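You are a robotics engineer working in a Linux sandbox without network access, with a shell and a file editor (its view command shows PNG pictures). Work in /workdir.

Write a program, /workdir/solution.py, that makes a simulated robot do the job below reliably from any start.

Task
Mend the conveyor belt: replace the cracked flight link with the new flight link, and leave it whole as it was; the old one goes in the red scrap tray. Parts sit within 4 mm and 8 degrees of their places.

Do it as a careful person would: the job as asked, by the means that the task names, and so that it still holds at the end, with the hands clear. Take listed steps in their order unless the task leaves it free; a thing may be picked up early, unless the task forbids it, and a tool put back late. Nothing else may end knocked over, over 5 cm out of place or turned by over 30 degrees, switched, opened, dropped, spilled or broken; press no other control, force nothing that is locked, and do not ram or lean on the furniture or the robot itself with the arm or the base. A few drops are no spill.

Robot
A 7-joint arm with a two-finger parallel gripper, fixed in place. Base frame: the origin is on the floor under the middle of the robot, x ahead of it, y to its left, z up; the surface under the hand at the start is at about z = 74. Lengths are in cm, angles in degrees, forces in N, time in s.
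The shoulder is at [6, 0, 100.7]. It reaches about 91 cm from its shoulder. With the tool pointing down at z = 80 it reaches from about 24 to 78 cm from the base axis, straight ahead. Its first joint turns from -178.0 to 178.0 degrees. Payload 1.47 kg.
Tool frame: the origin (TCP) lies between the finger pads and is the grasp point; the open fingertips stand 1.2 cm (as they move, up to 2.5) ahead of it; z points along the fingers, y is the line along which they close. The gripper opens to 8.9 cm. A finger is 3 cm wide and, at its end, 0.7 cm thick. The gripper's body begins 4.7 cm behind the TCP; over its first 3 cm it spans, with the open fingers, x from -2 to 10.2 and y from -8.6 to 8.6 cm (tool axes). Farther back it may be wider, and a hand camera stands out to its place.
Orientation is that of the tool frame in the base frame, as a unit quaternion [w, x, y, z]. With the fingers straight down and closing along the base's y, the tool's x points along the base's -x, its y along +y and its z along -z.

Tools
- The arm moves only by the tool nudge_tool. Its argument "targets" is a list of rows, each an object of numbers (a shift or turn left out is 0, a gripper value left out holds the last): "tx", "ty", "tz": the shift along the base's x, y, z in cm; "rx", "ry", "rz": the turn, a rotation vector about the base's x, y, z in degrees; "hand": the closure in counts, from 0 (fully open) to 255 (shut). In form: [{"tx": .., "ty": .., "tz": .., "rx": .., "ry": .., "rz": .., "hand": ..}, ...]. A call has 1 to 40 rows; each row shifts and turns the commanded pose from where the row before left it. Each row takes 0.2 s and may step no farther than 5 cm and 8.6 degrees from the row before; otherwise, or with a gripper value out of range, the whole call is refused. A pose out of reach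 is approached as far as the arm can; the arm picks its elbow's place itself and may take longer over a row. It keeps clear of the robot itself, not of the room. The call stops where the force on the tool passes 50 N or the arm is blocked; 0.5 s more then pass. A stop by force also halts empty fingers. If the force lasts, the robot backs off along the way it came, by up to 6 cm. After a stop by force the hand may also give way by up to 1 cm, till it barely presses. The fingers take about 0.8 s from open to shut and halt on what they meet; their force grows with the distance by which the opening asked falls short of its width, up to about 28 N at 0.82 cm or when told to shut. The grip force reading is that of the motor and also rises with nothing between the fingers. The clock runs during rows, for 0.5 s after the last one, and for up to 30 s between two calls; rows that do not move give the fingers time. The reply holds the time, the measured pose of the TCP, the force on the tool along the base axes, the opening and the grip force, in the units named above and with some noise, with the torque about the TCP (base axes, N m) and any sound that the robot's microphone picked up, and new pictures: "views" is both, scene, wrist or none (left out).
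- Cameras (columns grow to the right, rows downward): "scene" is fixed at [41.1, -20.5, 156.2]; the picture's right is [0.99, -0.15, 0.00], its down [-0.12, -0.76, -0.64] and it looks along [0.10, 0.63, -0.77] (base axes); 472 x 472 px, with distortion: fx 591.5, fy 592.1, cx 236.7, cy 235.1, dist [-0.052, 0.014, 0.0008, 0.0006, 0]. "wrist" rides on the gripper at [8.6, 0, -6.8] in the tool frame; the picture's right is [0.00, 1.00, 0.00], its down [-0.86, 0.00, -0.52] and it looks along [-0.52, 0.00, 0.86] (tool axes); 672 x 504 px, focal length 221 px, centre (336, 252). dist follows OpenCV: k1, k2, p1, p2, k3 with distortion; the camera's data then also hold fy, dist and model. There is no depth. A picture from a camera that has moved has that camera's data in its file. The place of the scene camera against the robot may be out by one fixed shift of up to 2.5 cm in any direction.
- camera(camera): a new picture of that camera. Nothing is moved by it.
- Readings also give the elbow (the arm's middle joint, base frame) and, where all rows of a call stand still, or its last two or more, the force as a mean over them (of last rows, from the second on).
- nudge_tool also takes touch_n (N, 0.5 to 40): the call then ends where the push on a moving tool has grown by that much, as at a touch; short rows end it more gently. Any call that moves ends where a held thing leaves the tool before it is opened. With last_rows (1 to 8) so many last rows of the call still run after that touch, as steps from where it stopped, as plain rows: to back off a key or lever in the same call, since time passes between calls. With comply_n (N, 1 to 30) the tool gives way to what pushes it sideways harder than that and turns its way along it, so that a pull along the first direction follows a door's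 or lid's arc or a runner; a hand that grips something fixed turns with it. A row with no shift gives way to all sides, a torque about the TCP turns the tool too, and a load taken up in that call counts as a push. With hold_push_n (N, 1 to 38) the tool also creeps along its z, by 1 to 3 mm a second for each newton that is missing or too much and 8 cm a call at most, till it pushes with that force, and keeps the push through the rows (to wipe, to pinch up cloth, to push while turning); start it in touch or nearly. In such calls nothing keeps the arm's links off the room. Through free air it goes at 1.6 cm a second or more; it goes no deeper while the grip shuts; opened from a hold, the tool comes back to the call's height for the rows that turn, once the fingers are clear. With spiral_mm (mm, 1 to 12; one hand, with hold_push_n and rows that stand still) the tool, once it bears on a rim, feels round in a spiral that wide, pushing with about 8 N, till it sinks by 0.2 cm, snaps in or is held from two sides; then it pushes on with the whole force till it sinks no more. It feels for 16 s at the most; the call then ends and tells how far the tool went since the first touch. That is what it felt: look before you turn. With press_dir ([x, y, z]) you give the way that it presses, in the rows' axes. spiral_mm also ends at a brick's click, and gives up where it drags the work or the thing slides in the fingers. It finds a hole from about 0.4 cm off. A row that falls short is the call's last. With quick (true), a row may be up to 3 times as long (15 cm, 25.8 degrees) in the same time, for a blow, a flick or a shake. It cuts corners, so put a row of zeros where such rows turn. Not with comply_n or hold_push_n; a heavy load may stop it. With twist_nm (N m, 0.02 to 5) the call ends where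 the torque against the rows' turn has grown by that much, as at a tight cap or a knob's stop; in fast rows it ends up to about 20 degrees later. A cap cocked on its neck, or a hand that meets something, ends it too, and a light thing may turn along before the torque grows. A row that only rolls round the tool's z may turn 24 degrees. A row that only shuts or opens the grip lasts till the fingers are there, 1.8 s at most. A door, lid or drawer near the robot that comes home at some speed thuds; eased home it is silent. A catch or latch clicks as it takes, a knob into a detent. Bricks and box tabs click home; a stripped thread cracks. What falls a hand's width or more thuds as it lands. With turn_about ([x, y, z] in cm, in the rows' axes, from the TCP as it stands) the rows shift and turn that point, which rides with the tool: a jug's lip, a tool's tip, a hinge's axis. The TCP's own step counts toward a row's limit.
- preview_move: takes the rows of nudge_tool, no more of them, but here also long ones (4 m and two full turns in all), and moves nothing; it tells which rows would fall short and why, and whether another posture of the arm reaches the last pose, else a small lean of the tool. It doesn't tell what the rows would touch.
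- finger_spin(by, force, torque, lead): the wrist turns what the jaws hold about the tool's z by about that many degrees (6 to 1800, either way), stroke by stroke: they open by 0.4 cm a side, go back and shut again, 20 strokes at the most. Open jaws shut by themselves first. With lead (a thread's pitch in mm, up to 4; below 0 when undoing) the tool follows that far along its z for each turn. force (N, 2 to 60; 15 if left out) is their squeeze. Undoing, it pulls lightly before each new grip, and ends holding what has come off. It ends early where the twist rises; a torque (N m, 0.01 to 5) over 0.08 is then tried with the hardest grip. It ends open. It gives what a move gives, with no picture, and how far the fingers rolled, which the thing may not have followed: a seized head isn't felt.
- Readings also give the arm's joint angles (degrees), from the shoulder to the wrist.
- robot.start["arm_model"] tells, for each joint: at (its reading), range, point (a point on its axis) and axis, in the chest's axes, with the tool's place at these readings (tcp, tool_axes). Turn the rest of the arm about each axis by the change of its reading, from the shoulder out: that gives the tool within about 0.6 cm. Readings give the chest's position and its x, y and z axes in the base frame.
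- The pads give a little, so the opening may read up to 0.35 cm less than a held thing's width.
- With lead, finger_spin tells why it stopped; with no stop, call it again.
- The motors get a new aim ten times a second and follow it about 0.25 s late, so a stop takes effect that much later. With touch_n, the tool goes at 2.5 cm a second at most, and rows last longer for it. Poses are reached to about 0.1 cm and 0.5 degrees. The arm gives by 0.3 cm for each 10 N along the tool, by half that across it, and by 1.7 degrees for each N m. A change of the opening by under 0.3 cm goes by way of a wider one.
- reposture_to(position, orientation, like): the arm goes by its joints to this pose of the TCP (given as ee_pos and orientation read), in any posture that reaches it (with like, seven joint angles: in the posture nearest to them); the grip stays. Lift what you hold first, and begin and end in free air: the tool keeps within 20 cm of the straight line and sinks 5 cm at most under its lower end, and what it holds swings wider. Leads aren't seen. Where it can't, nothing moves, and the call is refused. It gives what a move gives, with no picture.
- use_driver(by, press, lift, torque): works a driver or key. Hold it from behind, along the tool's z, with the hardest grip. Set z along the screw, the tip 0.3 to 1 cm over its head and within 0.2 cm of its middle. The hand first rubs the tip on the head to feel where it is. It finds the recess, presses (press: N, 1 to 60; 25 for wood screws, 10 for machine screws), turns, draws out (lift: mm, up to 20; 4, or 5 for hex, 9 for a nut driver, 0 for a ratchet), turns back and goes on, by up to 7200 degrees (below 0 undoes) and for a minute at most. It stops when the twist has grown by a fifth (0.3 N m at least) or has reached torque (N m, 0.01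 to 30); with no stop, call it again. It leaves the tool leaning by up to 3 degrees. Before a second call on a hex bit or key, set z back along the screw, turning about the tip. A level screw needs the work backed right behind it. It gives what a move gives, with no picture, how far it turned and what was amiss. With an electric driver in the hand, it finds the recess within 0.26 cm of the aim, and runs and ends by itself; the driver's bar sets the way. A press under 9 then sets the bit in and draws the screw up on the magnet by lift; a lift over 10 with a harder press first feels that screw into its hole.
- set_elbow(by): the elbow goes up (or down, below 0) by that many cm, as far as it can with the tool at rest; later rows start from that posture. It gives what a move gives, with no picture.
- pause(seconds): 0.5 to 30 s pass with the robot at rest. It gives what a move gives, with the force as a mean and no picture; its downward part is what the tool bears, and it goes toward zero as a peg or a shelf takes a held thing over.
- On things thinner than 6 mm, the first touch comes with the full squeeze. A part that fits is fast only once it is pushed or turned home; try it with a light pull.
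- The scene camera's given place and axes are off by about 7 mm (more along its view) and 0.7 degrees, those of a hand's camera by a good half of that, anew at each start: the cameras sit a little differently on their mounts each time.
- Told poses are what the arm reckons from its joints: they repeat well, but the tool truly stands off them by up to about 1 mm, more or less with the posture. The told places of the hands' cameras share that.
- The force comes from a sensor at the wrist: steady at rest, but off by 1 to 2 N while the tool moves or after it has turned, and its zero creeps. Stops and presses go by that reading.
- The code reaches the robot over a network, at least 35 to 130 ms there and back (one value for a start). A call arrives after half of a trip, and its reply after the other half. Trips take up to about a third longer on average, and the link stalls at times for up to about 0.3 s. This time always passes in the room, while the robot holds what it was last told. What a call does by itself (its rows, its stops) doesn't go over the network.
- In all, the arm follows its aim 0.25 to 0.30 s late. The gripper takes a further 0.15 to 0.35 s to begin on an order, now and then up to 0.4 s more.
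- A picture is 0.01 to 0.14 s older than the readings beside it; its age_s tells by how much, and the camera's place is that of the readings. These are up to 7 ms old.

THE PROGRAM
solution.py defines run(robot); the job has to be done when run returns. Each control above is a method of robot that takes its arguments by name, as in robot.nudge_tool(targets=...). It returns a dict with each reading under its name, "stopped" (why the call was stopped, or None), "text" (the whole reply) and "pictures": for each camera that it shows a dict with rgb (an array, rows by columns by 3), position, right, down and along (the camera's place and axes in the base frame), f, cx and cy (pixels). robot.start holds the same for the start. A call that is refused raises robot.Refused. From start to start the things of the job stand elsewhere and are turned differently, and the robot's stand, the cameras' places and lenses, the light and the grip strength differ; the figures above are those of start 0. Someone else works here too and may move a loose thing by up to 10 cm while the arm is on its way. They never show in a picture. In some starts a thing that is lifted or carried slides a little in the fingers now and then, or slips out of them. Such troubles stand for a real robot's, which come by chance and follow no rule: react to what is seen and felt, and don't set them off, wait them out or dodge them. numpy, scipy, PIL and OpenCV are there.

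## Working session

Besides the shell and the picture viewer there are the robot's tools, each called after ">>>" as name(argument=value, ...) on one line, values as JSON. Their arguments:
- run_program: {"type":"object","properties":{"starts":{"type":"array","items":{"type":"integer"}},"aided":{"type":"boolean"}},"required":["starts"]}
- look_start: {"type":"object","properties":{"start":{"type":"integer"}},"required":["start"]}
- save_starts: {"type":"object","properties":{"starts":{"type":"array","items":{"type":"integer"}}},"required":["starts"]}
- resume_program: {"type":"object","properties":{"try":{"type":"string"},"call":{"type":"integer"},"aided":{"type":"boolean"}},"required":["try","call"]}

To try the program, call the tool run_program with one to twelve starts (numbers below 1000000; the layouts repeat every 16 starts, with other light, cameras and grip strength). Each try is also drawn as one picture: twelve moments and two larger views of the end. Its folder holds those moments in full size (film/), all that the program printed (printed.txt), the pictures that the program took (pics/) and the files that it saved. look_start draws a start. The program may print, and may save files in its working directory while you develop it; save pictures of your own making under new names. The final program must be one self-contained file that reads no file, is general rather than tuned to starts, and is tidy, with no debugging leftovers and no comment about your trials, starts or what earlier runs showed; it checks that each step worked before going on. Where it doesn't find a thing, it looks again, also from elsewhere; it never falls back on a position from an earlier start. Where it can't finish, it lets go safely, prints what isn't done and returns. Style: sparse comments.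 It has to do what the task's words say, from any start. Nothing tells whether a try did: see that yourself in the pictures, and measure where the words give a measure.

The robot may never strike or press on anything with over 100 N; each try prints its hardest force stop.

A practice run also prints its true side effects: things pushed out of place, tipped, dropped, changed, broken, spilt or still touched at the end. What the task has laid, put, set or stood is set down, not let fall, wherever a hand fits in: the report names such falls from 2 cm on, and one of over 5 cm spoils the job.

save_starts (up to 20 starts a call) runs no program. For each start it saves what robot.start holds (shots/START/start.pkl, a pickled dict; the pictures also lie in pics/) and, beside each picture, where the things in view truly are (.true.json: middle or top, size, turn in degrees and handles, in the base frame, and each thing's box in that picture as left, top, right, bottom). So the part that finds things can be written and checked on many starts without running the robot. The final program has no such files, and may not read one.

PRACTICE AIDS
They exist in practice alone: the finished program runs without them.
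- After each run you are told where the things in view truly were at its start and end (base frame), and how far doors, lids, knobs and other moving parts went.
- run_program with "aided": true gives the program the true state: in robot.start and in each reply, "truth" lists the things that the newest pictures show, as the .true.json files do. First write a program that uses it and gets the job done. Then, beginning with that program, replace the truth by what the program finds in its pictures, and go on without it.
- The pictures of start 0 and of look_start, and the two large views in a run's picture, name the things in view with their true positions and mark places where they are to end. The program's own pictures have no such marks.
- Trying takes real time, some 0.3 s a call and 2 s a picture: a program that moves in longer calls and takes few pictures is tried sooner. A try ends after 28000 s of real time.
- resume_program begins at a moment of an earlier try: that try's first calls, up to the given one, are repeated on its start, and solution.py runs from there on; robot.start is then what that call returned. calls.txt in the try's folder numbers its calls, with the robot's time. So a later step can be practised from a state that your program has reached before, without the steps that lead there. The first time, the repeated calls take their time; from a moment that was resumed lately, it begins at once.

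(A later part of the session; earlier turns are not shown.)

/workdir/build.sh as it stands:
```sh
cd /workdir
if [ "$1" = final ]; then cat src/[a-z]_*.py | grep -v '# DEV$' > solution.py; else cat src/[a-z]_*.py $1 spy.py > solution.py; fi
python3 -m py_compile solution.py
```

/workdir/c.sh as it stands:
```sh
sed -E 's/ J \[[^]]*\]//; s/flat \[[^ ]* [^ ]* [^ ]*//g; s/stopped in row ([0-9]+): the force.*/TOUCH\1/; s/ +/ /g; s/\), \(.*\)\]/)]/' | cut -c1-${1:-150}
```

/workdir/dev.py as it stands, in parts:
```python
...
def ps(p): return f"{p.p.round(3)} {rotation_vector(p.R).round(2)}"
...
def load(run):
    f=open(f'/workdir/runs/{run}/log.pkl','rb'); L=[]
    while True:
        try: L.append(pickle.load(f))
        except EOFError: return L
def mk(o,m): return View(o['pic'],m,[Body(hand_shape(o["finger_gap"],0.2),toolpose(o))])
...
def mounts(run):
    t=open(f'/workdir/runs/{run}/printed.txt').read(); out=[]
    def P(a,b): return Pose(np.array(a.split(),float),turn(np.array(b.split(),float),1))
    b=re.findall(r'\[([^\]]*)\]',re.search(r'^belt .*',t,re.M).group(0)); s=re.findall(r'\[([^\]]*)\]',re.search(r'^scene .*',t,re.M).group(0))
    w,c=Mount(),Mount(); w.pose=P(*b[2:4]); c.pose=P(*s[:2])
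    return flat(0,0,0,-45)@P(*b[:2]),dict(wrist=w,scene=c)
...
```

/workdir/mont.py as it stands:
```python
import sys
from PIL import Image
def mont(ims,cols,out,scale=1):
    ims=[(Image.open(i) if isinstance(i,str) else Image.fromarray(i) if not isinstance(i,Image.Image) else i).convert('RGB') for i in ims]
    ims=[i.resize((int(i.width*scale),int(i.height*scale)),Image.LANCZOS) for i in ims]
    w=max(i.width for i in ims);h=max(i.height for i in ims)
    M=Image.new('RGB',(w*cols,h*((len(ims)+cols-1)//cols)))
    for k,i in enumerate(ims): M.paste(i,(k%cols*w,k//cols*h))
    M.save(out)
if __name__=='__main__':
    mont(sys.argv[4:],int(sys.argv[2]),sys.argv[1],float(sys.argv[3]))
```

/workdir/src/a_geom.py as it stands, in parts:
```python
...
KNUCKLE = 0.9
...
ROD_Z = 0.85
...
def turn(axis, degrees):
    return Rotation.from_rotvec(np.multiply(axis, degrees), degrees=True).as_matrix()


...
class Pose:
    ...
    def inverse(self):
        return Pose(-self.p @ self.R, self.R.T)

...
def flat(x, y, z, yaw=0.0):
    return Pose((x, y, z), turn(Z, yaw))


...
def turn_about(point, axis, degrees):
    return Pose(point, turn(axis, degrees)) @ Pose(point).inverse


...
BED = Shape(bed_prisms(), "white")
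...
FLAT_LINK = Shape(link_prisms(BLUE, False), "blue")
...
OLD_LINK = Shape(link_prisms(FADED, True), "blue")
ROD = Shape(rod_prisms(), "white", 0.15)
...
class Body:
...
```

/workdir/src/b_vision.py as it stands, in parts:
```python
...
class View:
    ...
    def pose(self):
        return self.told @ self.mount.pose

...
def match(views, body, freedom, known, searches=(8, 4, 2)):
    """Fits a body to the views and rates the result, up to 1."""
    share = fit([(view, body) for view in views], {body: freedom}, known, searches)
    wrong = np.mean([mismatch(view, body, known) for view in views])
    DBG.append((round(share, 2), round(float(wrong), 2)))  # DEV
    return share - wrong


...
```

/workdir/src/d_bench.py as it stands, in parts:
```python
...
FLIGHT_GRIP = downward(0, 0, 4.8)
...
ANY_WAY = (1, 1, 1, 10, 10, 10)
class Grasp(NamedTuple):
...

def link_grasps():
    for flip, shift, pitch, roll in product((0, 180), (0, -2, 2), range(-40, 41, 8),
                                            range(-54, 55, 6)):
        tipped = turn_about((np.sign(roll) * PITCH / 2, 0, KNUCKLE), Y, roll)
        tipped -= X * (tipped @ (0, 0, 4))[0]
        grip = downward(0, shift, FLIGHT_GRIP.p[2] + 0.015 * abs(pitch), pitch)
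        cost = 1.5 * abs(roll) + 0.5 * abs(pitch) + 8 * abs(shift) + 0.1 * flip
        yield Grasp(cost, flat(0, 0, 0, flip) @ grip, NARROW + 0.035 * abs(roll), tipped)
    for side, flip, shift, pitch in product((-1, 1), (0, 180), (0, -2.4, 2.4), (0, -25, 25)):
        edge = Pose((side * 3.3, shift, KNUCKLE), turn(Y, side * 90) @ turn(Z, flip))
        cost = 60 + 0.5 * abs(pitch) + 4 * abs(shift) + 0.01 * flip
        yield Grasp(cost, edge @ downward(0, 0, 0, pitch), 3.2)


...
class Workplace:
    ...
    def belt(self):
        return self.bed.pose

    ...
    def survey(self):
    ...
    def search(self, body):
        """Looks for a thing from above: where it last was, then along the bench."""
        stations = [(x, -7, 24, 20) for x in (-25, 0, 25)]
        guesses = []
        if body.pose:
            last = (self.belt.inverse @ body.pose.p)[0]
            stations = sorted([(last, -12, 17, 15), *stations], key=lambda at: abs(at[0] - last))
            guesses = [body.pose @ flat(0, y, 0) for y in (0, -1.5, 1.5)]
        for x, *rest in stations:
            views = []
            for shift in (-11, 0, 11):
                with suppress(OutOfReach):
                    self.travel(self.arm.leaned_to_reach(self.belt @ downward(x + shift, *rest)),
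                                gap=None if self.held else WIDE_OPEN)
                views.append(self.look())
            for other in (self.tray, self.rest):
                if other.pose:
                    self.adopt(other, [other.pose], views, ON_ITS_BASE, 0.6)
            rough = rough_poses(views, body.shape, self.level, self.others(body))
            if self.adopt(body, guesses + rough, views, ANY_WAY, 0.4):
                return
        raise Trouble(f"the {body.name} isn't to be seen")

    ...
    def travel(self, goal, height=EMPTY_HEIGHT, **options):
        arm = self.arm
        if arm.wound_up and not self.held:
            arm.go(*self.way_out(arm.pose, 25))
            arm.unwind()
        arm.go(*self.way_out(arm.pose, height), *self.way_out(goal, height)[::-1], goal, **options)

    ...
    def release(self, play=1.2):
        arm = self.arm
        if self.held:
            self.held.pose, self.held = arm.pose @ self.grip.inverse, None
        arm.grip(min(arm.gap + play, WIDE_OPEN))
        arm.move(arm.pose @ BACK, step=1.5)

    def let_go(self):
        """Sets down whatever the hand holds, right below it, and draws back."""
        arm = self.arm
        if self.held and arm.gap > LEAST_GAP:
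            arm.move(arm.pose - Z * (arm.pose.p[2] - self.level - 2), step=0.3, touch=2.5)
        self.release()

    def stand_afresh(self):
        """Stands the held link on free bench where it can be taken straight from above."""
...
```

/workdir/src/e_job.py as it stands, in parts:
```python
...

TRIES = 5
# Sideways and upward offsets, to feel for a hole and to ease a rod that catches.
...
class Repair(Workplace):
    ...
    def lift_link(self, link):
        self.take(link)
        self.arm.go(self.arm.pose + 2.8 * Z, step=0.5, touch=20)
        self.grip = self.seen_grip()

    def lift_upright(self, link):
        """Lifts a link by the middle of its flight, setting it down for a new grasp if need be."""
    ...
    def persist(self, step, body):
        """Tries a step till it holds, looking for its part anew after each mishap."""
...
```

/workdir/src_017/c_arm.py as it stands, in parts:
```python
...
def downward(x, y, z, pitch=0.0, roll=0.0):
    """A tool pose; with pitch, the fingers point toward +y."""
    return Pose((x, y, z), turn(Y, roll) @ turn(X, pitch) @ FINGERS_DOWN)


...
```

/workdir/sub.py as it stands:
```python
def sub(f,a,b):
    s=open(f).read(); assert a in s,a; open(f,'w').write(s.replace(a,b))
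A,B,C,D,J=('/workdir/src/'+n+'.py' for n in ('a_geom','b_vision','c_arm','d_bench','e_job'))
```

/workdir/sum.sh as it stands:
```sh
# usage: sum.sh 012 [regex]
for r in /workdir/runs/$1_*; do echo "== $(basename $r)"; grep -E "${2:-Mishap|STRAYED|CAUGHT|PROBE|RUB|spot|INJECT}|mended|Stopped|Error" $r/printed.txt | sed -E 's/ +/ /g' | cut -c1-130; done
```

>>> run_program(starts=[13,14,15,12,10,7,2,4], aided=true)

```text
start 13: the program ran to its end; ended at 248 s after 128 calls; force stops 0; side effects: none; picture: runs/023_start13/film.png
truly, at the start (base frame, cm): flat belt link middle [39.6, 39.6, 77.9], turned -45.0 degrees; flat belt link middle [43.1, 36.1, 77.9], turned -45.0 degrees; flat belt link middle [50.2, 29.0, 77.9], turned -45.0 degrees; flat belt link middle [53.7, 25.5, 77.9], turned -45.0 degrees; new flight link middle [24.4, 55.5, 76.7], turned 34.0 degrees; white hinge rod middle [40.6, 37.1, 77.8], turned -45.0 degrees; white hinge rod middle [44.1, 33.5, 77.8], turned -45.0 degrees; white hinge rod middle [47.7, 30.0, 77.8], turned -45.0 degrees; white hinge rod middle [51.2, 26.5, 77.8], turned -45.0 degrees; cracked flight link middle [46.7, 32.5, 79.7], turned -45.0 degrees; scrap tray top [63.6, 8.5, 74.4], turned -45.0 degrees; rod rest middle [23.3, 33.2, 75.1], turned -45.0 degrees; red scrap tray middle [63.6, 8.5, 76.0], turned -45.0 degrees
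truly, at the end (base frame, cm): flat belt link middle [39.5, 39.6, 77.9], turned -45.0 degrees; flat belt link middle [43.1, 36.2, 77.9], turned -44.0 degrees; flat belt link middle [50.3, 29.0, 77.9], turned -44.0 degrees; flat belt link middle [53.8, 25.5, 77.9], turned -45.0 degrees; new flight link middle [46.7, 32.6, 79.7], turned -45.0 degrees; white hinge rod middle [40.5, 37.1, 77.8], turned -45.0 degrees; white hinge rod middle [44.1, 33.6, 77.8], turned -45.0 degrees; white hinge rod middle [47.7, 30.0, 77.9], turned -44.0 degrees; white hinge rod middle [51.3, 26.4, 77.8], turned -45.0 degrees; cracked flight link middle [62.7, 8.7, 77.1], turned -45.0 degrees; scrap tray top [63.6, 8.5, 74.4], turned -45.0 degrees; rod rest middle [23.3, 33.3, 75.1], turned -45.0 degrees; red scrap tray middle [63.6, 8.5, 76.0], turned -45.0 degrees; belt leaflet middle [70.7, 51.4, 87.3], turned -57.0 degrees

start 14: the program ran to its end; ended at 402 s after 186 calls; force stops 0; side effects: none; picture: runs/023_start14/film.png
truly, at the start (base frame, cm): flat belt link middle [39.6, 39.6, 77.9], turned -45.0 degrees; flat belt link middle [43.1, 36.1, 77.9], turned -45.0 degrees; flat belt link middle [50.2, 29.0, 77.9], turned -45.0 degrees; flat belt link middle [53.7, 25.5, 77.9], turned -45.0 degrees; new flight link middle [19.3, 60.6, 76.7], turned -93.0 degrees; white hinge rod middle [40.6, 37.1, 77.8], turned -45.0 degrees; white hinge rod middle [44.1, 33.5, 77.8], turned -45.0 degrees; white hinge rod middle [47.7, 30.0, 77.8], turned -45.0 degrees; white hinge rod middle [51.2, 26.5, 77.8], turned -45.0 degrees; cracked flight link middle [46.7, 32.5, 79.7], turned -45.0 degrees; scrap tray top [63.6, 8.5, 74.4], turned -45.0 degrees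; red scrap tray middle [63.6, 8.5, 76.0], turned -45.0 degrees
truly, at the end (base frame, cm): flat belt link middle [39.6, 39.6, 77.9], turned -45.0 degrees; flat belt link middle [43.2, 36.1, 77.9], turned -45.0 degrees; flat belt link middle [50.2, 29.0, 77.9], turned -45.0 degrees; flat belt link middle [53.7, 25.5, 77.9], turned -45.0 degrees; new flight link middle [46.7, 32.6, 79.7], turned -45.0 degrees; white hinge rod middle [40.6, 37.1, 77.8], turned -45.0 degrees; white hinge rod middle [44.2, 33.6, 77.8], turned 135.0 degrees; white hinge rod middle [47.7, 30.1, 77.8], turned -45.0 degrees; white hinge rod middle [51.2, 26.5, 77.8], turned -45.0 degrees; cracked flight link middle [65.3, 6.2, 76.3], turned 136.0 degrees; scrap tray top [64.4, 7.8, 74.4], turned -46.0 degrees; rod rest middle [23.3, 33.3, 75.1], turned -45.0 degrees; belt leaflet middle [66.1, 49.7, 87.3], turned -65.0 degrees; red scrap tray middle [64.4, 7.8, 76.0], turned -46.0 degrees

start 15: the program ran to its end; ended at 313 s after 158 calls; force stops 0; side effects: none; picture: runs/023_start15/film.png
truly, at the start (base frame, cm): flat belt link middle [43.1, 36.1, 77.9], turned -45.0 degrees; flat belt link middle [46.7, 32.5, 77.9], turned -45.0 degrees; flat belt link middle [53.7, 25.5, 77.9], turned -45.0 degrees; flat belt link middle [57.3, 21.9, 77.9], turned -45.0 degrees; new flight link middle [39.2, 57.2, 76.7], turned -53.0 degrees; white hinge rod middle [44.1, 33.5, 77.8], turned -45.0 degrees; white hinge rod middle [47.7, 30.0, 77.8], turned -45.0 degrees; white hinge rod middle [51.2, 26.5, 77.8], turned -45.0 degrees; white hinge rod middle [54.7, 22.9, 77.8], turned -45.0 degrees; cracked flight link middle [50.2, 29.0, 79.7], turned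 -45.0 degrees; scrap tray top [67.2, 5.0, 74.4], turned -45.0 degrees; rod rest middle [26.9, 29.7, 75.1], turned -45.0 degrees
truly, at the end (base frame, cm): flat belt link middle [43.1, 36.1, 77.9], turned -45.0 degrees; flat belt link middle [46.7, 32.6, 77.9], turned -45.0 degrees; flat belt link middle [53.8, 25.5, 77.9], turned -45.0 degrees; flat belt link middle [57.3, 21.9, 77.9], turned -45.0 degrees; new flight link middle [50.3, 29.0, 79.7], turned -45.0 degrees; white hinge rod middle [44.1, 33.6, 77.8], turned -45.0 degrees; white hinge rod middle [47.8, 30.1, 77.8], turned -45.0 degrees; white hinge rod middle [51.3, 26.5, 77.8], turned -45.0 degrees; white hinge rod middle [54.8, 22.9, 77.8], turned -45.0 degrees; cracked flight link middle [66.3, 5.1, 77.1], turned -45.0 degrees; scrap tray top [67.2, 5.0, 74.4], turned -45.0 degrees; rod rest middle [26.9, 29.8, 75.1], turned -45.0 degrees; red scrap tray middle [67.2, 5.0, 76.0], turned -45.0 degrees; belt leaflet middle [75.1, 49.3, 87.3], turned -33.0 degrees

start 12: the program ran to its end; ended at 359 s after 172 calls; force stops 0; side effects: none; picture: runs/023_start12/film.png
truly, at the start (base frame, cm): flat belt link middle [39.6, 53.8, 77.9], turned -45.0 degrees; flat belt link middle [43.1, 50.2, 77.9], turned -45.0 degrees; flat belt link middle [50.2, 43.2, 77.9], turned -45.0 degrees; flat belt link middle [53.7, 39.6, 77.9], turned -45.0 degrees; new flight link middle [18.5, 62.6, 76.7], turned 132.0 degrees; white hinge rod middle [40.6, 51.2, 77.8], turned -45.0 degrees; white hinge rod middle [44.1, 47.7, 77.8], turned -45.0 degrees; white hinge rod middle [47.7, 44.2, 77.8], turned -45.0 degrees; white hinge rod middle [51.2, 40.6, 77.8], turned -45.0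 degrees; cracked flight link middle [46.7, 46.7, 79.7], turned -45.0 degrees; scrap tray top [63.6, 22.7, 74.4], turned -45.0 degrees; red scrap tray middle [63.6, 22.7, 76.0], turned -45.0 degrees
truly, at the end (base frame, cm): flat belt link middle [39.6, 53.8, 77.9], turned -45.0 degrees; flat belt link middle [43.1, 50.3, 77.9], turned -45.0 degrees; flat belt link middle [50.2, 43.2, 77.9], turned -45.0 degrees; flat belt link middle [53.7, 39.7, 77.9], turned -45.0 degrees; new flight link middle [46.7, 46.8, 79.7], turned -45.0 degrees; white hinge rod middle [40.6, 51.3, 77.8], turned -45.0 degrees; white hinge rod middle [44.2, 47.8, 77.8], turned -45.0 degrees; white hinge rod middle [47.6, 44.1, 77.8], turned -45.0 degrees; white hinge rod middle [51.1, 40.7, 77.8], turned -45.0 degrees; cracked flight link middle [62.8, 22.8, 77.1], turned -45.0 degrees; scrap tray top [63.6, 22.7, 74.4], turned -45.0 degrees; rod rest middle [23.3, 47.5, 75.1], turned -45.0 degrees; belt leaflet middle [72.6, 57.4, 87.3], turned -46.0 degrees; red scrap tray middle [63.6, 22.7, 76.0], turned -45.0 degrees

start 10: the program ran to its end; ended at 281 s after 140 calls; force stops 0; side effects: none; picture: runs/023_start10/film.png
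truly, at the start (base frame, cm): flat belt link middle [46.6, 53.8, 77.9], turned -45.0 degrees; flat belt link middle [50.2, 50.2, 77.9], turned -45.0 degrees; flat belt link middle [57.3, 43.2, 77.9], turned -45.0 degrees; flat belt link middle [60.8, 39.6, 77.9], turned -45.0 degrees; new flight link middle [34.7, 67.0, 76.7], turned 52.0 degrees; white hinge rod middle [47.7, 51.2, 77.8], turned -45.0 degrees; white hinge rod middle [51.2, 47.7, 77.8], turned -45.0 degrees; white hinge rod middle [54.7, 44.2, 77.8], turned -45.0 degrees; white hinge rod middle [58.3, 40.6, 77.8], turned -45.0 degrees; cracked flight link middle [53.7, 46.7, 79.7], turned -45.0 degrees; scrap tray top [70.7, 22.7, 74.4], turned -45.0 degrees; rod rest middle [30.4, 47.4, 75.1], turned -45.0 degrees
truly, at the end (base frame, cm): flat belt link middle [46.6, 53.8, 77.9], turned -45.0 degrees; flat belt link middle [50.2, 50.3, 77.9], turned -44.0 degrees; flat belt link middle [57.3, 43.2, 77.9], turned -45.0 degrees; flat belt link middle [60.8, 39.6, 77.9], turned -45.0 degrees; new flight link middle [53.7, 46.8, 79.7], turned -45.0 degrees; white hinge rod middle [47.7, 51.2, 77.8], turned -45.0 degrees; white hinge rod middle [51.2, 47.7, 77.8], turned -45.0 degrees; white hinge rod middle [54.8, 44.3, 77.8], turned -45.0 degrees; white hinge rod middle [58.3, 40.6, 77.8], turned -45.0 degrees; cracked flight link middle [69.8, 22.7, 77.1], turned -45.0 degrees; scrap tray top [70.7, 22.7, 74.4], turned -45.0 degrees; rod rest middle [30.5, 47.4, 75.1], turned -45.0 degrees; belt leaflet middle [73.2, 62.1, 87.3], turned -31.0 degrees; red scrap tray middle [70.7, 22.7, 76.0], turned -45.0 degrees

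start 7: the program ran to its end; ended at 309 s after 149 calls; force stops 0; side effects: none; picture: runs/023_start7/film.png
truly, at the start (base frame, cm): flat belt link middle [36.0, 57.3, 77.9], turned -45.0 degrees; flat belt link middle [39.6, 53.8, 77.9], turned -45.0 degrees; flat belt link middle [46.7, 46.7, 77.9], turned -45.0 degrees; flat belt link middle [50.2, 43.2, 77.9], turned -45.0 degrees; new flight link middle [27.8, 72.4, 76.7], turned -91.0 degrees; white hinge rod middle [37.0, 54.8, 77.8], turned -45.0 degrees; white hinge rod middle [40.6, 51.2, 77.8], turned -45.0 degrees; white hinge rod middle [44.1, 47.7, 77.8], turned -45.0 degrees; white hinge rod middle [47.7, 44.2, 77.8], turned -45.0 degrees; cracked flight link middle [43.1, 50.2, 79.7], turned -45.0 degrees; scrap tray top [60.1, 26.2, 74.4], turned -45.0 degrees; rod rest middle [19.8, 50.9, 75.1], turned -45.0 degrees
truly, at the end (base frame, cm): flat belt link middle [36.0, 57.3, 77.9], turned -45.0 degrees; flat belt link middle [39.6, 53.8, 77.9], turned -45.0 degrees; flat belt link middle [46.7, 46.7, 77.9], turned -44.0 degrees; flat belt link middle [50.2, 43.1, 77.9], turned -45.0 degrees; new flight link middle [43.1, 50.3, 79.7], turned -45.0 degrees; white hinge rod middle [37.1, 54.8, 77.8], turned -45.0 degrees; white hinge rod middle [40.6, 51.3, 77.8], turned -45.0 degrees; white hinge rod middle [44.1, 47.7, 77.9], turned -44.0 degrees; white hinge rod middle [47.7, 44.1, 77.8], turned -45.0 degrees; cracked flight link middle [59.2, 26.3, 77.1], turned -45.0 degrees; scrap tray top [60.1, 26.2, 74.4], turned -45.0 degrees; rod rest middle [19.8, 50.9, 75.1], turned -45.0 degrees; red scrap tray middle [60.1, 26.2, 76.0], turned -45.0 degrees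; belt leaflet middle [69.1, 68.1, 87.3], turned -31.0 degrees

start 2: the program ran to its end; ended at 298 s after 154 calls; force stops 0; side effects: none; picture: runs/023_start2/film.png
truly, at the start (base frame, cm): flat belt link middle [43.1, 50.2, 77.9], turned -45.0 degrees; flat belt link middle [46.7, 46.7, 77.9], turned -45.0 degrees; flat belt link middle [53.7, 39.6, 77.9], turned -45.0 degrees; flat belt link middle [57.3, 36.1, 77.9], turned -45.0 degrees; new flight link middle [35.9, 64.5, 76.7], turned 11.0 degrees; white hinge rod middle [44.1, 47.7, 77.8], turned -45.0 degrees; white hinge rod middle [47.7, 44.2, 77.8], turned -45.0 degrees; white hinge rod middle [51.2, 40.6, 77.8], turned -45.0 degrees; white hinge rod middle [54.7, 37.1, 77.8], turned -45.0 degrees; cracked flight link middle [50.2, 43.2, 79.7], turned -45.0 degrees; scrap tray top [67.2, 19.1, 74.4], turned -45.0 degrees; red scrap tray middle [67.2, 19.1, 76.0], turned -45.0 degrees
truly, at the end (base frame, cm): flat belt link middle [43.1, 50.2, 77.9], turned -45.0 degrees; flat belt link middle [46.7, 46.7, 77.9], turned -45.0 degrees; flat belt link middle [53.8, 39.6, 77.9], turned -45.0 degrees; flat belt link middle [57.3, 36.1, 77.9], turned -45.0 degrees; new flight link middle [50.2, 43.2, 79.7], turned -45.0 degrees; white hinge rod middle [44.1, 47.7, 77.8], turned -45.0 degrees; white hinge rod middle [47.7, 44.2, 77.8], turned -45.0 degrees; white hinge rod middle [51.3, 40.7, 77.8], turned -45.0 degrees; white hinge rod middle [54.7, 37.1, 77.8], turned -45.0 degrees; cracked flight link middle [66.5, 18.9, 77.1], turned -47.0 degrees; scrap tray top [67.5, 18.8, 74.4], turned -47.0 degrees; rod rest middle [26.9, 43.9, 75.1], turned -45.0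 degrees; red scrap tray middle [67.5, 18.8, 76.0], turned -47.0 degrees; belt leaflet middle [73.6, 63.4, 87.3], turned -32.0 degrees

start 4: the program ran to its end; ended at 306 s after 122 calls; force stops 0; side effects: none; picture: runs/023_start4/film.png
truly, at the start (base frame, cm): flat belt link middle [43.1, 57.3, 77.9], turned -45.0 degrees; flat belt link middle [46.6, 53.8, 77.9], turned -45.0 degrees; flat belt link middle [53.7, 46.7, 77.9], turned -45.0 degrees; flat belt link middle [57.3, 43.2, 77.9], turned -45.0 degrees; new flight link middle [39.2, 75.4, 76.7], turned 81.0 degrees; white hinge rod middle [44.1, 54.8, 77.8], turned -45.0 degrees; white hinge rod middle [47.7, 51.2, 77.8], turned -45.0 degrees; white hinge rod middle [51.2, 47.7, 77.8], turned -45.0 degrees; white hinge rod middle [54.7, 44.2, 77.8], turned -45.0 degrees; cracked flight link middle [50.2, 50.2, 79.7], turned -45.0 degrees; scrap tray top [67.2, 26.2, 74.4], turned -45.0 degrees; red scrap tray middle [67.2, 26.2, 76.0], turned -45.0 degrees
truly, at the end (base frame, cm): flat belt link middle [43.1, 57.3, 77.9], turned -45.0 degrees; flat belt link middle [46.6, 53.8, 77.9], turned -45.0 degrees; flat belt link middle [53.7, 46.7, 77.9], turned -45.0 degrees; flat belt link middle [57.3, 43.2, 77.9], turned -45.0 degrees; new flight link middle [39.2, 75.4, 76.7], turned 81.0 degrees; white hinge rod middle [44.1, 54.8, 77.8], turned -45.0 degrees; white hinge rod middle [47.2, 50.8, 77.8], turned -46.0 degrees; white hinge rod middle [51.2, 47.7, 77.8], turned -45.0 degrees; white hinge rod middle [54.7, 44.2, 77.8], turned -45.0 degrees; cracked flight link middle [50.2, 50.2, 79.7], turned -46.0 degrees; scrap tray top [67.2, 26.2, 74.4],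 turned -45.0 degrees; red scrap tray middle [67.2, 26.2, 76.0], turned -45.0 degrees
```

```bash
cd /workdir && ./build.sh final; ./sum.sh 023 | cut -c1-70; for r in runs/023_*; do grep '^links' $r/printed.txt | tail -1 | ./c.sh; done
```

```text
== 023_start10
INJECT 3 11 0.0
Mishap: the held thing left the tool.
INJECT 3 11 0.0
Mishap: the held thing left the tool.
STRAYED 0.02
STRAYED -0.03
The belt is mended.
== 023_start12
INJECT 0 31 0.0
Mishap: the hinge rod didn't come out.
RUB [-0.03 -0.02 -0.1 ] [-0.19 0.06 0.09]
INJECT 21 25 0.0
Mishap: the held thing left the tool.
STRAYED -0.1
STRAYED -0.06
The belt is mended.
== 023_start13
INJECT 1 15 0.0
Mishap: the held thing left the tool.
STRAYED 0.01
STRAYED 0.06
The belt is mended.
== 023_start14
INJECT 2 11 0.0
Mishap: the held thing left the tool.
INJECT 3 15 0.0
Mishap: the held thing left the tool.
Mishap: something is in the way of the cracked link.
Mishap: something is in the way of the cracked link.
Mishap: something is in the way of the cracked link.
STRAYED -0.05
STRAYED 0.12
The belt is mended.
== 023_start15
INJECT 27 31 0.0
Mishap: the hinge rod didn't come out.
RUB [-0.02 0.03 0.02] [-0.04 0.31 -0.28]
INJECT 4 11 0.0
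Mishap: the held thing left the tool.
STRAYED 0.12
STRAYED 0.09
The belt is mended.
== 023_start2
INJECT 23 30 0.0
Mishap: the hinge rod didn't come out.
INJECT 5 15 0.0
Mishap: the held thing left the tool.
spot [-19.03 66. 74.01] [ 0. 0. 55.74]
STRAYED 0.03
STRAYED 0.07
The belt is mended.
== 023_start4
INJECT 0 30 0.0
Mishap: the hinge rod didn't come out.
INJECT 0 29 0.0
Mishap: the hinge rod didn't come out.
Mishap: the hinge rod isn't to be seen.
Mishap: the hinge rod isn't to be seen.
Mishap: the hinge rod isn't to be seen.
Stopped: the hinge rod isn't to be seen. Not done: draw the left hinge
== 023_start7
INJECT 0 31 0.0
Mishap: the hinge rod didn't come out.
INJECT 0 15 0.0
Mishap: the held thing left the tool.
STRAYED 0.07
STRAYED -0.0
The belt is mended.
links 0.89 [-10.01 -0. -0.01] [-5.01 0.05 0.46] [ 5. 0.06 -0.34] [10.01 0.02 -0.03] [-0.04 0.06 -0.07]
links 0.94 [-10.07 0.02 -0.03] [-5.02 0.04 0.03] [4.94 0.05 0.21] [ 9.94 0.01 -0.01] [-0.03 0.04 -0.33]
links 0.93 [-10.07 -0.02 0.04] [-5.07 0.04 0.43] [5.05 0.06 0.72] [10.02 0.02 0.44] [-0.04 0.06 0.04]
links 0.93 [-10. 0.03 0.02] [-4.97 0.07 -0.12] [ 5.05 0.08 -0. ] [10.02 0.04 -0.01] [ 0.03 0.08 -0.17]
links 0.87 [-10.02 0. -0.02] [-5. 0.06 0.24] [ 5.07 0.06 -0.07] [10.06 0.02 -0.11] [ 0.06 0.06 -0.53]
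links 0.93 [-10.02 -0. -0.06] [-5.05 0.04 0.26] [ 5.05 0.05 -0.48] [10.04 -0. -0.07] [-0.02 0.04 -0. ]
links 0.93 [-10.01 -0. 0.02] [-5.07 0.04 -0.06] [5.06 0.05 0.65] [10.09 0. -0.28] [-0.04 0.05 -0. ]
```

```bash
cd /workdir && sed -n '/STEP draw the left/,$p' runs/023_start4/printed.txt | grep -E 'adopt hinge|Mishap|pic|grasp' | ./c.sh 120 | head -32; sed -n 1,60p dev.py; cat t2.py
```

```text
 #17 pic 9 wrist 
adopt hinge rod [(0.59, 0.02)] [-2.62 65.14 77.82] [ 0. 0. -0.47]
grasp hinge rod [-0. -1.8 1.85] [0. 0. 0.] 2 2
Mishap: the hinge rod didn't come out.
 #28 pic 10 wrist white[-2.55, 69.3, 77.8]y-1t90 crack[-0.0, 70.99, 79.7]y-1t0
 #30 pic 11 wrist 
 #32 pic 12 wrist 
adopt hinge rod [(0.72, 0.04)] [-2.76 64.45 77.8 ] [ 0.25 0.02 -0.64]
 #34 pic 13 wrist 
adopt hinge rod [(0.66, 0.02)] [-2.7 64.43 77.82] [ 0.02 -0. -1.17]
grasp hinge rod [-0. -1.8 1.85] [0. 0. 0.] 2 2
Mishap: the hinge rod didn't come out.
 #45 pic 14 wrist 
 #47 pic 15 wrist 
 #49 pic 16 wrist 
adopt hinge rod [(0.26, 0.2)] None
 #51 pic 17 wrist 
 #53 pic 18 wrist 
 #55 pic 19 wrist 
adopt hinge rod [(0.28, 0.24)] None
 #57 pic 20 wrist 
 #59 pic 21 wrist 
 #61 pic 22 wrist 
adopt hinge rod [(0.29, 0.13)] None
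 #63 pic 23 wrist 
 #65 pic 24 wrist 
 #67 pic 25 wrist 
adopt hinge rod [(0.39, 0.24)] None
Mishap: the hinge rod isn't to be seen.
 #71 pic 26 wrist 
 #73 pic 27 wrist 
 #75 pic 28 wrist 
import glob,pickle,json,time
exec(''.join(open(f).read() for f in sorted(glob.glob('/workdir/src/[a-y]_*.py'))))
from mont import mont
np.set_printoptions(suppress=True,precision=3,linewidth=200)
def toolpose(o):
    q=o['orientation']; return Pose(o['ee_pos'],Rotation.from_quat(q[1:]+q[:1]).as_matrix())
def ps(p): return f"{p.p.round(3)} {rotation_vector(p.R).round(2)}"
def overlay(view,bodies,others=(),k=3,crop=True,search=2,gamma=1):
    im=cv2.resize((255*(view.rgb/255)**gamma).astype(np.uint8),None,fx=k,fy=k,interpolation=cv2.INTER_CUBIC); P=[]
    for b in bodies:
        e=Edges(view,b,list(others)+list(bodies),search)
        if not len(e.local): continue
        px=view.project(b.pose@e.local); P.append(px)
        for p,er,w in zip(px,e.errors(),e.weight):
            c=(255,255,0) if abs(er)<.4 and w>.1 else (255,0,0) if w>.1 else (255,0,255)
            cv2.circle(im,tuple(np.round(((p+.5)*k-.5)*16).astype(int)),16,c,-1,cv2.LINE_AA,4)
    if crop and P:
        P=np.vstack(P); a=np.maximum((P.min(0)-10)*k,0).astype(int); b=((P.max(0)+10)*k).astype(int)
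        im=im[a[1]:b[1],a[0]:b[0]]
    return im
def truth(i):
    T={}
    for f in ('scene','wrist'):
        for t in json.load(open(f'/workdir/shots/{i}/pics/000_{f}.true.json'))['things']: T[t['name']]=t
    Bf=flat(0,0,0,-45); c=np.round(Bf.inverse@T['cracked flight link']['centre']); belt=Bf@flat(c[0],c[1],77)
    n=T['new flight link']
    return dict(belt=belt,rest=belt@flat(-17,-16,-3),tray=belt@flat(29,-5,-3),new=flat(*n['centre'][:2],74,n['yaw']))
def err(b,t,sym=360):
    if b is None: return 'NONE'
    d=t.inverse@(b.pose if hasattr(b,'pose') else b); return f"{d.p.round(2)} {(d.yaw+sym/2)%sym-sym/2:.2f}"
def load(run):
    f=open(f'/workdir/runs/{run}/log.pkl','rb'); L=[]
    while True:
        try: L.append(pickle.load(f))
        except EOFError: return L
def mk(o,m): return View(o['pic'],m,[Body(hand_shape(o["finger_gap"],0.2),toolpose(o))])
import re
def mounts(run):
    t=open(f'/workdir/runs/{run}/printed.txt').read(); out=[]
    def P(a,b): return Pose(np.array(a.split(),float),turn(np.array(b.split(),float),1))
    b=re.findall(r'\[([^\]]*)\]',re.search(r'^belt .*',t,re.M).group(0)); s=re.findall(r'\[([^\]]*)\]',re.search(r'^scene .*',t,re.M).group(0))
    w,c=Mount(),Mount(); w.pose=P(*b[2:4]); c.pose=P(*s[:2])
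    return flat(0,0,0,-45)@P(*b[:2]),dict(wrist=w,scene=c)
BF=flat(0,0,0,-45)
from dev import *
import sys
run=sys.argv[1]; L=load(run); belt,M=mounts(run)
ims=[]
for k in map(int,sys.argv[2:]):
    o=L[k]; ims.append(np.asarray(o['pic']['rgb'],np.uint8))
from PIL import Image
n=len(ims); c=min(n,3); r=(n+c-1)//c
W=np.zeros((504*r,672*c,3),np.uint8)
for i,im in enumerate(ims): W[504*(i//c):504*(i//c)+im.shape[0],672*(i%c):672*(i%c)+im.shape[1]]=im
Image.fromarray(W).resize((int(672*c*.75),int(504*r*.75))).save('/tmp/v.png')
```

```bash
cd /workdir && grep -E '^belt' runs/023_start4/printed.txt | ./c.sh; grep -E '#(2[0-6]|3[7-9]|4[0-3]) ' runs/023_start4/printed.txt | ./c.sh 100; cat > t10.py <<'EOF'
from dev import *
DBG=[]
import dev; dev.DBG=DBG
run='023_start4'; L=load(run); belt,M=mounts(run)
known=[Body(BED,belt)]+[Body(FLAT_LINK,belt@flat(k*5,0,0)) for k in(-2,-1,1,2)]+[Body(OLD_LINK,belt)]
known[1:1]=[Body(ROD,belt@flat(k*2.5,-6,ROD_Z)) for k in(-3,1,3)]
V=[mk(L[k],M['wrist']) for k in (14,15,16)]
for y in np.arange(0,-4,-.5):
    b=Body(ROD,belt@flat(-2.5,-6+y,ROD_Z)); t=time.time(); r=match(V,b,ANY_WAY,known); print(y,round(r,2),ps(belt.inverse@b.pose),round(time.time()-t,2))
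EOF
python3 t10.py; python3 t2.py 023_start4 15
```

```text
belt [-0.11 71.08 76.97] [ 0. -0. -0.41] [0.16 0.04 0.1 ] [-0.05 -0.35 0.57]
 #20 t32.6 [-2.71, 63.24, 79.62] F [-0.3, -0.1, 0.2] g 1.29 
 #22 t35.9 [-2.67, 60.26, 79.62] F [0.1, 0.2, -0.1] g 0.0 the held thing left the tool 
 #23 t37.7 [-2.67, 60.26, 79.62] F [-0.1, 0.1, -0.1] g 1.2 
 #24 t39.0 [-2.72, 60.29, 83.7] F [0.1, 0.0, -0.3] g 1.2 
 #25 t40.8 [-2.71, 60.29, 83.68] F [0.3, 0.3, 0.0] g 2.41 
 #26 t42.2 [-2.7, 60.29, 87.68] F [0.1, 0.2, 0.1] g 2.41 
 #37 t69.1 [-2.7, 62.52, 79.71] F [0.2, -0.2, 0.0] g 1.29 
 #39 t72.8 [-2.73, 59.58, 79.68] F [-0.1, -0.1, 0.1] g 0.0 the held thing left the tool 
 #40 t74.5 [-2.73, 59.58, 79.68] F [-0.1, 0.1, 0.1] g 1.2 
 #41 t75.9 [-2.72, 59.63, 83.66] F [-0.0, 0.1, 0.0] g 1.2 
 #42 t77.8 [-2.73, 59.64, 83.66] F [-0.1, -0.1, -0.1] g 2.41 
 #43 t79.2 [-2.74, 59.66, 87.63] F [-0.1, -0.0, -0.1] g 2.41 
0.0 0.61 [-2.629 -6.647  0.96 ] [4.78 1.09 2.33] 0.13
-0.5 0.74 [-2.585 -6.675  0.879] [-0.38  1.07 -0.37] 0.07
-1.0 0.75 [-2.581 -6.675  0.886] [-0.23 -0.47 -0.61] 0.07
-1.5 0.77 [-2.614 -6.669  0.891] [ 1.49 -1.81  1.69] 0.07
-2.0 0.18 [-2.585 -8.01   0.819] [-3.05 -3.5   2.55] 0.07
-2.5 0.01 [-2.619 -8.495  0.765] [-5.85  0.32 -1.18] 0.07
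-3.0 0.13 [-2.769 -8.484  1.176] [-1.01  1.04  1.8 ] 0.07
-3.5 -0.04 [-2.734 -8.99   1.335] [-4.42  1.24  1.8 ] 0.07
```

View /tmp/v.png

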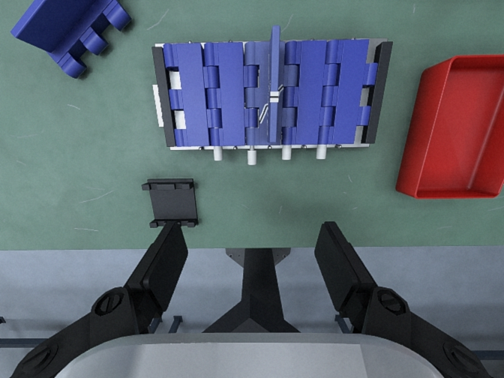

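```bash
cd /workdir && sed -n '/STEP put the/,/STEP set/p' runs/023_start14/printed.txt | grep -E 'adopt crack|Mishap|pic.*(crack|scrap)|grasp|stopped' | ./c.sh 130 | head -40
```

```text
adopt cracked link [(0.81, 0.0)] [ 9.81 55.91 76.97] [-0.08 0.03 0.59]
grasp cracked link [-0. 0. 4.8] [0. 0. 0.] 0 0
 #66 pic 22 wrist crack[9.9, 56.0, 82.5]y1t0
adopt cracked link [(0.57, 0.0)] [ 9.87 55.92 79.75] [-0.46 -0.2 0.86]
Mishap: the held thing left the tool.
 #73 pic 23 wrist crack[30.76, 51.41, 76.0]y179t129 red s[39.6, 50.91, 76.0]y-1t0
adopt cracked link [(0.76, 0.01)] [28.66 51.43 77.73] [ 0.49 129.34 -0.54]
adopt cracked link [(0.68, 0.05)] [28.66 51.42 77.72] [ 0.4 129.37 -0.49]
grasp cracked link [-3.3 0. 0.9] [ -0. -90. 0.] 60 337
 #81 t164.8 [32.65, 51.41, 81.22] F [-0.1, 0.4, 1.8] g 3.24 TOUCH7
Mishap: something is in the way of the cracked link.
 #85 pic 27 wrist crack[30.48, 51.41, 76.0]y179t130 red s[39.67, 50.98, 76.0]y-1t0
adopt cracked link [(0.72, 0.01)] [28.41 51.41 77.82] [ 0.43 130.16 -0.5 ]
adopt cracked link [(0.63, 0.05)] [28.44 51.43 77.77] [ 0.53 130.21 -0.53]
grasp cracked link [-3.3 -0. 0.9] [ 0. -90. 0.] 60 301
 #93 t194.0 [32.29, 51.54, 81.09] F [-0.6, -0.6, 1.6] g 3.12 TOUCH8
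Mishap: something is in the way of the cracked link.
 #97 pic 31 wrist crack[30.33, 51.41, 76.1]y179t131 red s[39.46, 50.91, 76.0]y-1t0
adopt cracked link [(0.73, 0.01)] [28.26 51.46 77.87] [ 0.58 131.03 -0.7 ]
adopt cracked link [(0.66, 0.05)] [28.26 51.44 77.8 ] [ 0.63 131.09 -0.74]
grasp cracked link [-3.3 0. 0.9] [ 0. -90. 0.] 60 302
 #105 t225.3 [32.17, 51.5, 81.03] F [-0.8, -0.1, 0.5] g 3.24 TOUCH8
Mishap: something is in the way of the cracked link.
 #109 pic 35 wrist crack[30.19, 51.41, 76.1]y180t131 red s[40.02, 51.05, 76.0]y-1t0
adopt cracked link [(0.72, 0.01)] [28.09 51.44 77.88] [ -0.21 131.58 -0.42]
adopt cracked link [(0.71, 0.05)] [28.13 51.44 77.87] [ 0.01 131.62 -0.37]
grasp cracked link [-3.3 0. 0.9] [ 0. -90. 0.] 60 152
 #120 pic 39 wrist crack[30.26, 51.48, 78.9]y180t131
adopt cracked link [(0.54, 0.05)] [28.19 51.48 80.65] [ -0.16 131.49 -0.18]
 #123 pic 40 wrist crack[39.46, 50.91, 83.4]y65t85
adopt cracked link [(0.51, 0.02)] [36.5 51. 83.92] [ 7.88 89.87 4.48]
 #125 t270.8 [37.4, 50.71, 82.33] F [0.1, 0.1, 0.5] g 1.75 TOUCH20
 #128 pic 42 wrist crack[41.79, 50.56, 76.3]y181t125
adopt cracked link [(0.13, 0.09)] None
adopt cracked link [(0.89, 0.0)] [39.61 50.56 77.85] [ -1.3 125.83 0.34]
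```

```bash
cd /workdir && python3 - <<'EOF'
from sub import *
sub(D,'''            guesses = [body.pose @ flat(0, y, 0) for y in (0, -1.5, 1.5)]
''','''            guesses = [body.pose @ flat(0, y, 0) for y in sorted(range(-5, 6), key=abs)]
''')
sub(D,'''    for side, flip, shift, pitch in product((-1, 1), (0, 180), (0, -2.4, 2.4), (0, -25, 25)):
        edge = Pose((side * 3.3, shift, KNUCKLE), turn(Y, side * 90) @ turn(Z, flip))
        cost = 60 + 0.5 * abs(pitch) + 4 * abs(shift) + 0.01 * flip
        yield Grasp(cost, edge @ downward(0, 0, 0, pitch), 3.2)
''','''    for side, flip, shift, pitch, roll in product((-1, 1), (0, 180), (0, -2.4, 2.4), (0, -25, 25),
                                                  range(-36, 37, 12)):
        edge = Pose((side * 3.3, shift, KNUCKLE), turn(Y, side * 90) @ turn(Z, flip))
        tipped = turn_about((side * 1.8, 0, KNUCKLE), Y, roll)
        cost = 60 + abs(roll) + 0.5 * abs(pitch) + 4 * abs(shift) + 0.01 * flip
        yield Grasp(cost, edge @ downward(0, 0, 0, pitch), 3.2 + 0.02 * abs(roll), tipped)
''')
sub(D,'''def link_grasps():
''','''def link_grasps():
    """By the flight or, for a link on its side, by a row of knuckles."""
''')
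sub(J,'TRIES = 5','TRIES = 7')
EOF
cat > tip.py <<'EOF'
def run(robot):
    job=Repair(robot); arm=job.arm
    job.survey()
    rng=np.random.default_rng(int(np.asarray(robot.start['pictures']['scene']['rgb']).sum()))
    for k in range(4):
        job.persist(lambda:job.lift_upright(job.new),job.new)
        x=rng.uniform(-17,-14.8); yaw=rng.uniform(-12,12)+180*rng.integers(2)*0; y=rng.uniform(-3,2)
        job.travel(job.belt@flat(x,y,4.2,yaw)@FLIGHT_GRIP,height=12)
        job.release()
        job.search(job.new)
        print('FOUND',round(x,1),round(yaw),ps(job.belt.inverse@job.new.pose,0),round(job.new.pose.tilt))
        def step():
            if np.linalg.norm(job.new.pose.p - job.belt.p) < 16:
                job.lift_link(job.new); job.stand_afresh()
            job.lift_upright(job.new)
        try:
            job.persist(step,job.new)
            print('mended UPRIGHT')
        except Trouble as t: print('Stopped',t); return
        job.let_go()
EOF
./build.sh tip.py
```

```text
(no output)
```

>>> run_program(starts=[0,6,8], aided=true)

```text
start 0: the program crashed; ended at 151 s after 68 calls; force stops 0; side effects: none; picture: runs/024_start0/film.png
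truly, at the start (base frame, cm): flat belt link middle [43.1, 50.2, 77.9], turned -45.0 degrees; flat belt link middle [46.7, 46.7, 77.9], turned -45.0 degrees; flat belt link middle [53.7, 39.6, 77.9], turned -45.0 degrees; flat belt link middle [57.3, 36.1, 77.9], turned -45.0 degrees; new flight link middle [27.2, 66.7, 76.7], turned -89.0 degrees; white hinge rod middle [44.1, 47.7, 77.8], turned -45.0 degrees; white hinge rod middle [47.7, 44.2, 77.8], turned -45.0 degrees; white hinge rod middle [51.2, 40.6, 77.8], turned -45.0 degrees; white hinge rod middle [54.7, 37.1, 77.8], turned -45.0 degrees; cracked flight link middle [50.2, 43.2, 79.7], turned -45.0 degrees; scrap tray top [67.2, 19.1, 74.4], turned -45.0 degrees; rod rest middle [26.9, 43.9, 75.1], turned -45.0 degrees
truly, at the end (base frame, cm): flat belt link middle [43.2, 50.2, 77.9], turned -45.0 degrees; flat belt link middle [46.7, 46.7, 77.9], turned -45.0 degrees; flat belt link middle [53.7, 39.6, 77.9], turned -45.0 degrees; flat belt link middle [57.3, 36.1, 77.9], turned -45.0 degrees; new flight link middle [32.9, 55.7, 76.7], turned -49.0 degrees; white hinge rod middle [44.2, 47.6, 77.8], turned -45.0 degrees; white hinge rod middle [47.7, 44.2, 77.8], turned -45.0 degrees; white hinge rod middle [51.2, 40.6, 77.8], turned -45.0 degrees; white hinge rod middle [54.7, 37.1, 77.8], turned -45.0 degrees; cracked flight link middle [50.2, 43.2, 79.7], turned -45.0 degrees; scrap tray top [67.2, 19.1, 74.4], turned -45.0 degrees; rod rest middle [26.9, 43.9, 75.1], turned -45.0 degrees; belt leaflet middle [65.9, 55.5, 87.3], turned -47.0 degrees
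                                                                                                                                                                                                                                                                                                                                                                                                                                                                                                                                                                                                                                                                                                                                                                                                                                                                                                                                                                                                                                                                                                                                                                                                                                                                                                                                                                                                                                                                                                                                                                                                                                    
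Traceback (most recent call last):
  File "solution.py", line 1435, in run
    try: _run(SPY)
         ~~~~^^^^^
  File "solution.py", line 1372, in run
    job.travel(job.belt@flat(x,y,4.2,yaw)@FLIGHT_GRIP,height=12)
    ~~~~~~~~~~^^^^^^^^^^^^^^^^^^^^^^^^^^^^^^^^^^^^^^^^^^^^^^^^^^
  File "solution.py", line 975, in travel
    arm.go(*self.way_out(arm.pose, height), *self.way_out(goal, height)[::-1], goal, **options)
    ~~~~~~^^^^^^^^^^^^^^^^^^^^^^^^^^^^^^^^^^^^^^^^^^^^^^^^^^^^^^^^^^^^^^^^^^^^^^^^^^^^^^^^^^^^^
  File "solution.py", line 750, in go
    raise Trouble(self.reading["stopped"])
<run_path>.Trouble: stopped in row 11: the held thing left the tool; the commanded pose is now the measured one

start 6: the program ran to its end; ended at 529 s after 235 calls; force stops 0; side effects: none; picture: runs/024_start6/film.png
truly, at the start (base frame, cm): flat belt link middle [32.5, 46.7, 77.9], turned -45.0 degrees; flat belt link middle [36.0, 43.1, 77.9], turned -45.0 degrees; flat belt link middle [43.1, 36.1, 77.9], turned -45.0 degrees; flat belt link middle [46.7, 32.5, 77.9], turned -45.0 degrees; new flight link middle [14.2, 59.4, 76.7], turned -174.0 degrees; white hinge rod middle [33.5, 44.2, 77.8], turned -45.0 degrees; white hinge rod middle [37.1, 40.6, 77.8], turned -45.0 degrees; white hinge rod middle [40.6, 37.1, 77.8], turned -45.0 degrees; white hinge rod middle [44.1, 33.5, 77.8], turned -45.0 degrees; cracked flight link middle [39.6, 39.6, 79.7], turned -45.0 degrees; scrap tray top [56.6, 15.6, 74.4], turned -45.0 degrees; rod rest middle [16.2, 40.3, 75.1], turned -45.0 degrees
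truly, at the end (base frame, cm): flat belt link middle [32.6, 46.6, 77.9], turned -45.0 degrees; flat belt link middle [36.1, 43.1, 77.9], turned -45.0 degrees; flat belt link middle [43.1, 36.1, 77.9], turned -45.0 degrees; flat belt link middle [46.7, 32.5, 77.9], turned -45.0 degrees; new flight link middle [26.9, 54.2, 76.9], turned -45.0 degrees; white hinge rod middle [33.6, 44.1, 77.8], turned -45.0 degrees; white hinge rod middle [37.1, 40.6, 77.8], turned -45.0 degrees; white hinge rod middle [40.6, 37.1, 77.8], turned -45.0 degrees; white hinge rod middle [44.1, 33.5, 77.8], turned -45.0 degrees; cracked flight link middle [39.6, 39.6, 79.7], turned -45.0 degrees; scrap tray top [56.6, 15.6, 74.4], turned -45.0 degrees; rod rest middle [16.2, 40.3, 75.1], turned -45.0 degrees; belt leaflet middle [49.6, 61.4, 87.3], turned -33.0 degrees

start 8: the program ran to its end; ended at 435 s after 195 calls; force stops 0; side effects: none; picture: runs/024_start8/film.png
truly, at the start (base frame, cm): flat belt link middle [46.7, 39.6, 77.9], turned -45.0 degrees; flat belt link middle [50.2, 36.1, 77.9], turned -45.0 degrees; flat belt link middle [57.3, 29.0, 77.9], turned -45.0 degrees; flat belt link middle [60.8, 25.5, 77.9], turned -45.0 degrees; new flight link middle [37.1, 57.0, 76.7], turned -105.0 degrees; white hinge rod middle [47.7, 37.1, 77.8], turned -45.0 degrees; white hinge rod middle [51.2, 33.6, 77.8], turned -45.0 degrees; white hinge rod middle [54.7, 30.0, 77.8], turned -45.0 degrees; white hinge rod middle [58.3, 26.5, 77.8], turned -45.0 degrees; cracked flight link middle [53.7, 32.5, 79.7], turned -45.0 degrees; scrap tray top [70.7, 8.5, 74.4], turned -45.0 degrees; rod rest middle [30.4, 33.2, 75.1], turned -45.0 degrees
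truly, at the end (base frame, cm): flat belt link middle [46.8, 39.5, 77.9], turned -45.0 degrees; flat belt link middle [50.2, 36.0, 77.9], turned -45.0 degrees; flat belt link middle [57.3, 29.0, 77.9], turned -45.0 degrees; flat belt link middle [60.8, 25.5, 77.9], turned -45.0 degrees; new flight link middle [32.9, 53.2, 76.7], turned -45.0 degrees; white hinge rod middle [47.7, 37.0, 77.8], turned -45.0 degrees; white hinge rod middle [51.2, 33.5, 77.8], turned -45.0 degrees; cracked flight link middle [53.7, 32.5, 79.7], turned -45.0 degrees; scrap tray top [70.7, 8.5, 74.4], turned -45.0 degrees; rod rest middle [30.4, 33.2, 75.1], turned -45.0 degrees; belt leaflet middle [75.0, 53.2, 87.3], turned -61.0 degrees
```

```bash
cd /workdir && ./build.sh final; ./sum.sh 024 'Mishap|FOUND|grasp|spot' | grep -v 'link \[0. 0. 4.8\] \[0. 0. 0.\] 0 0'
```

```text
== 024_start0
FOUND -15.0 -7 [-20.97 1.22 0.38] [ 17.17 -124.64 9.74] 126
grasp new link [3.3 0. 0.9] [-0. 90. -0.] 60 60
spot [-21.92 66.11 74.03] [ 0. 0. 15.62]
mended UPRIGHT
== 024_start6
FOUND -16.8 8 [-22.48 -1.37 0.38] [ -13.29 -124.86 -6.66] 125
grasp new link [ 3.3 -2.4 0.9] [-0. 90. 0.] 70 70
spot [-26.96 55.97 73.99] [ 0. 0. -12.26]
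mended UPRIGHT
FOUND -16.2 -3 [-22.36 -1.94 0.41] [ 12.98 -125.06 6.82] 126
grasp new link [3.3 0. 0.9] [ 0. 90. 0.] 60 60
spot [-26.96 52.97 73.99] [ 0. 0. 11.81]
mended UPRIGHT
FOUND -16.6 6 [-27.04 1.32 0.41] [ -48.45 -118.48 -24.81] 126
grasp new link [ 3.17 -0. 0.29] [150.96 0. 98.04] 86 86
Mishap: the fingers missed the new link.
grasp new link [ 3.17 -0. 0.29] [150.96 0. 98.04] 86 86
Mishap: the fingers missed the new link.
grasp new link [ 3.17 -0. 0.29] [150.96 0. 98.04] 86 86
spot [-29.96 55.98 73.99] [ 0. 0. -43.59]
spot [-29.96 55.98 73.99] [ 0. 0. -44.41]
mended UPRIGHT
spot [-29.96 55.98 73.99] [ 0. 0. -44.46]
FOUND -16.7 -10 [-18.95 1.31 -2.71] [ 0.2 -5.91 0.23] 6
mended UPRIGHT
== 024_start8
FOUND -15.5 -12 [-22.55 2.77 0.41] [ -3.72 -125.28 -1.8 ] 125
grasp new link [3.3 0. 0.9] [ 0. 90. -0.] 60 60
spot [-11.96 60.85 73.93] [ 0. 0. -3.13]
mended UPRIGHT
FOUND -15.3 8 [-20.3 0.53 0.43] [ -4. -125.49 -2.09] 126
grasp new link [3.3 0. 0.9] [-0. 90. 0.] 60 60
spot [-11.96 60.85 73.93] [ 0. 0. -3.69]
mended UPRIGHT
FOUND -16.9 -9 [-23.03 3.76 0.37] [ 22.17 -123.91 11.4 ] 125
grasp new link [ 3.3 -0. 0.9] [-0. 90. 0.] 60 60
spot [-11.96 60.85 73.93] [ 0. 0. 20.37]
mended UPRIGHT
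FOUND -15.9 -3 [-22.42 -1.51 0.37] [ 0.16 -125.32 0.06] 125
grasp new link [3.3 0. 0.9] [ 0. 90. -0.] 60 60
spot [-11.96 60.85 73.93] [0. 0. 0.3]
mended UPRIGHT
```

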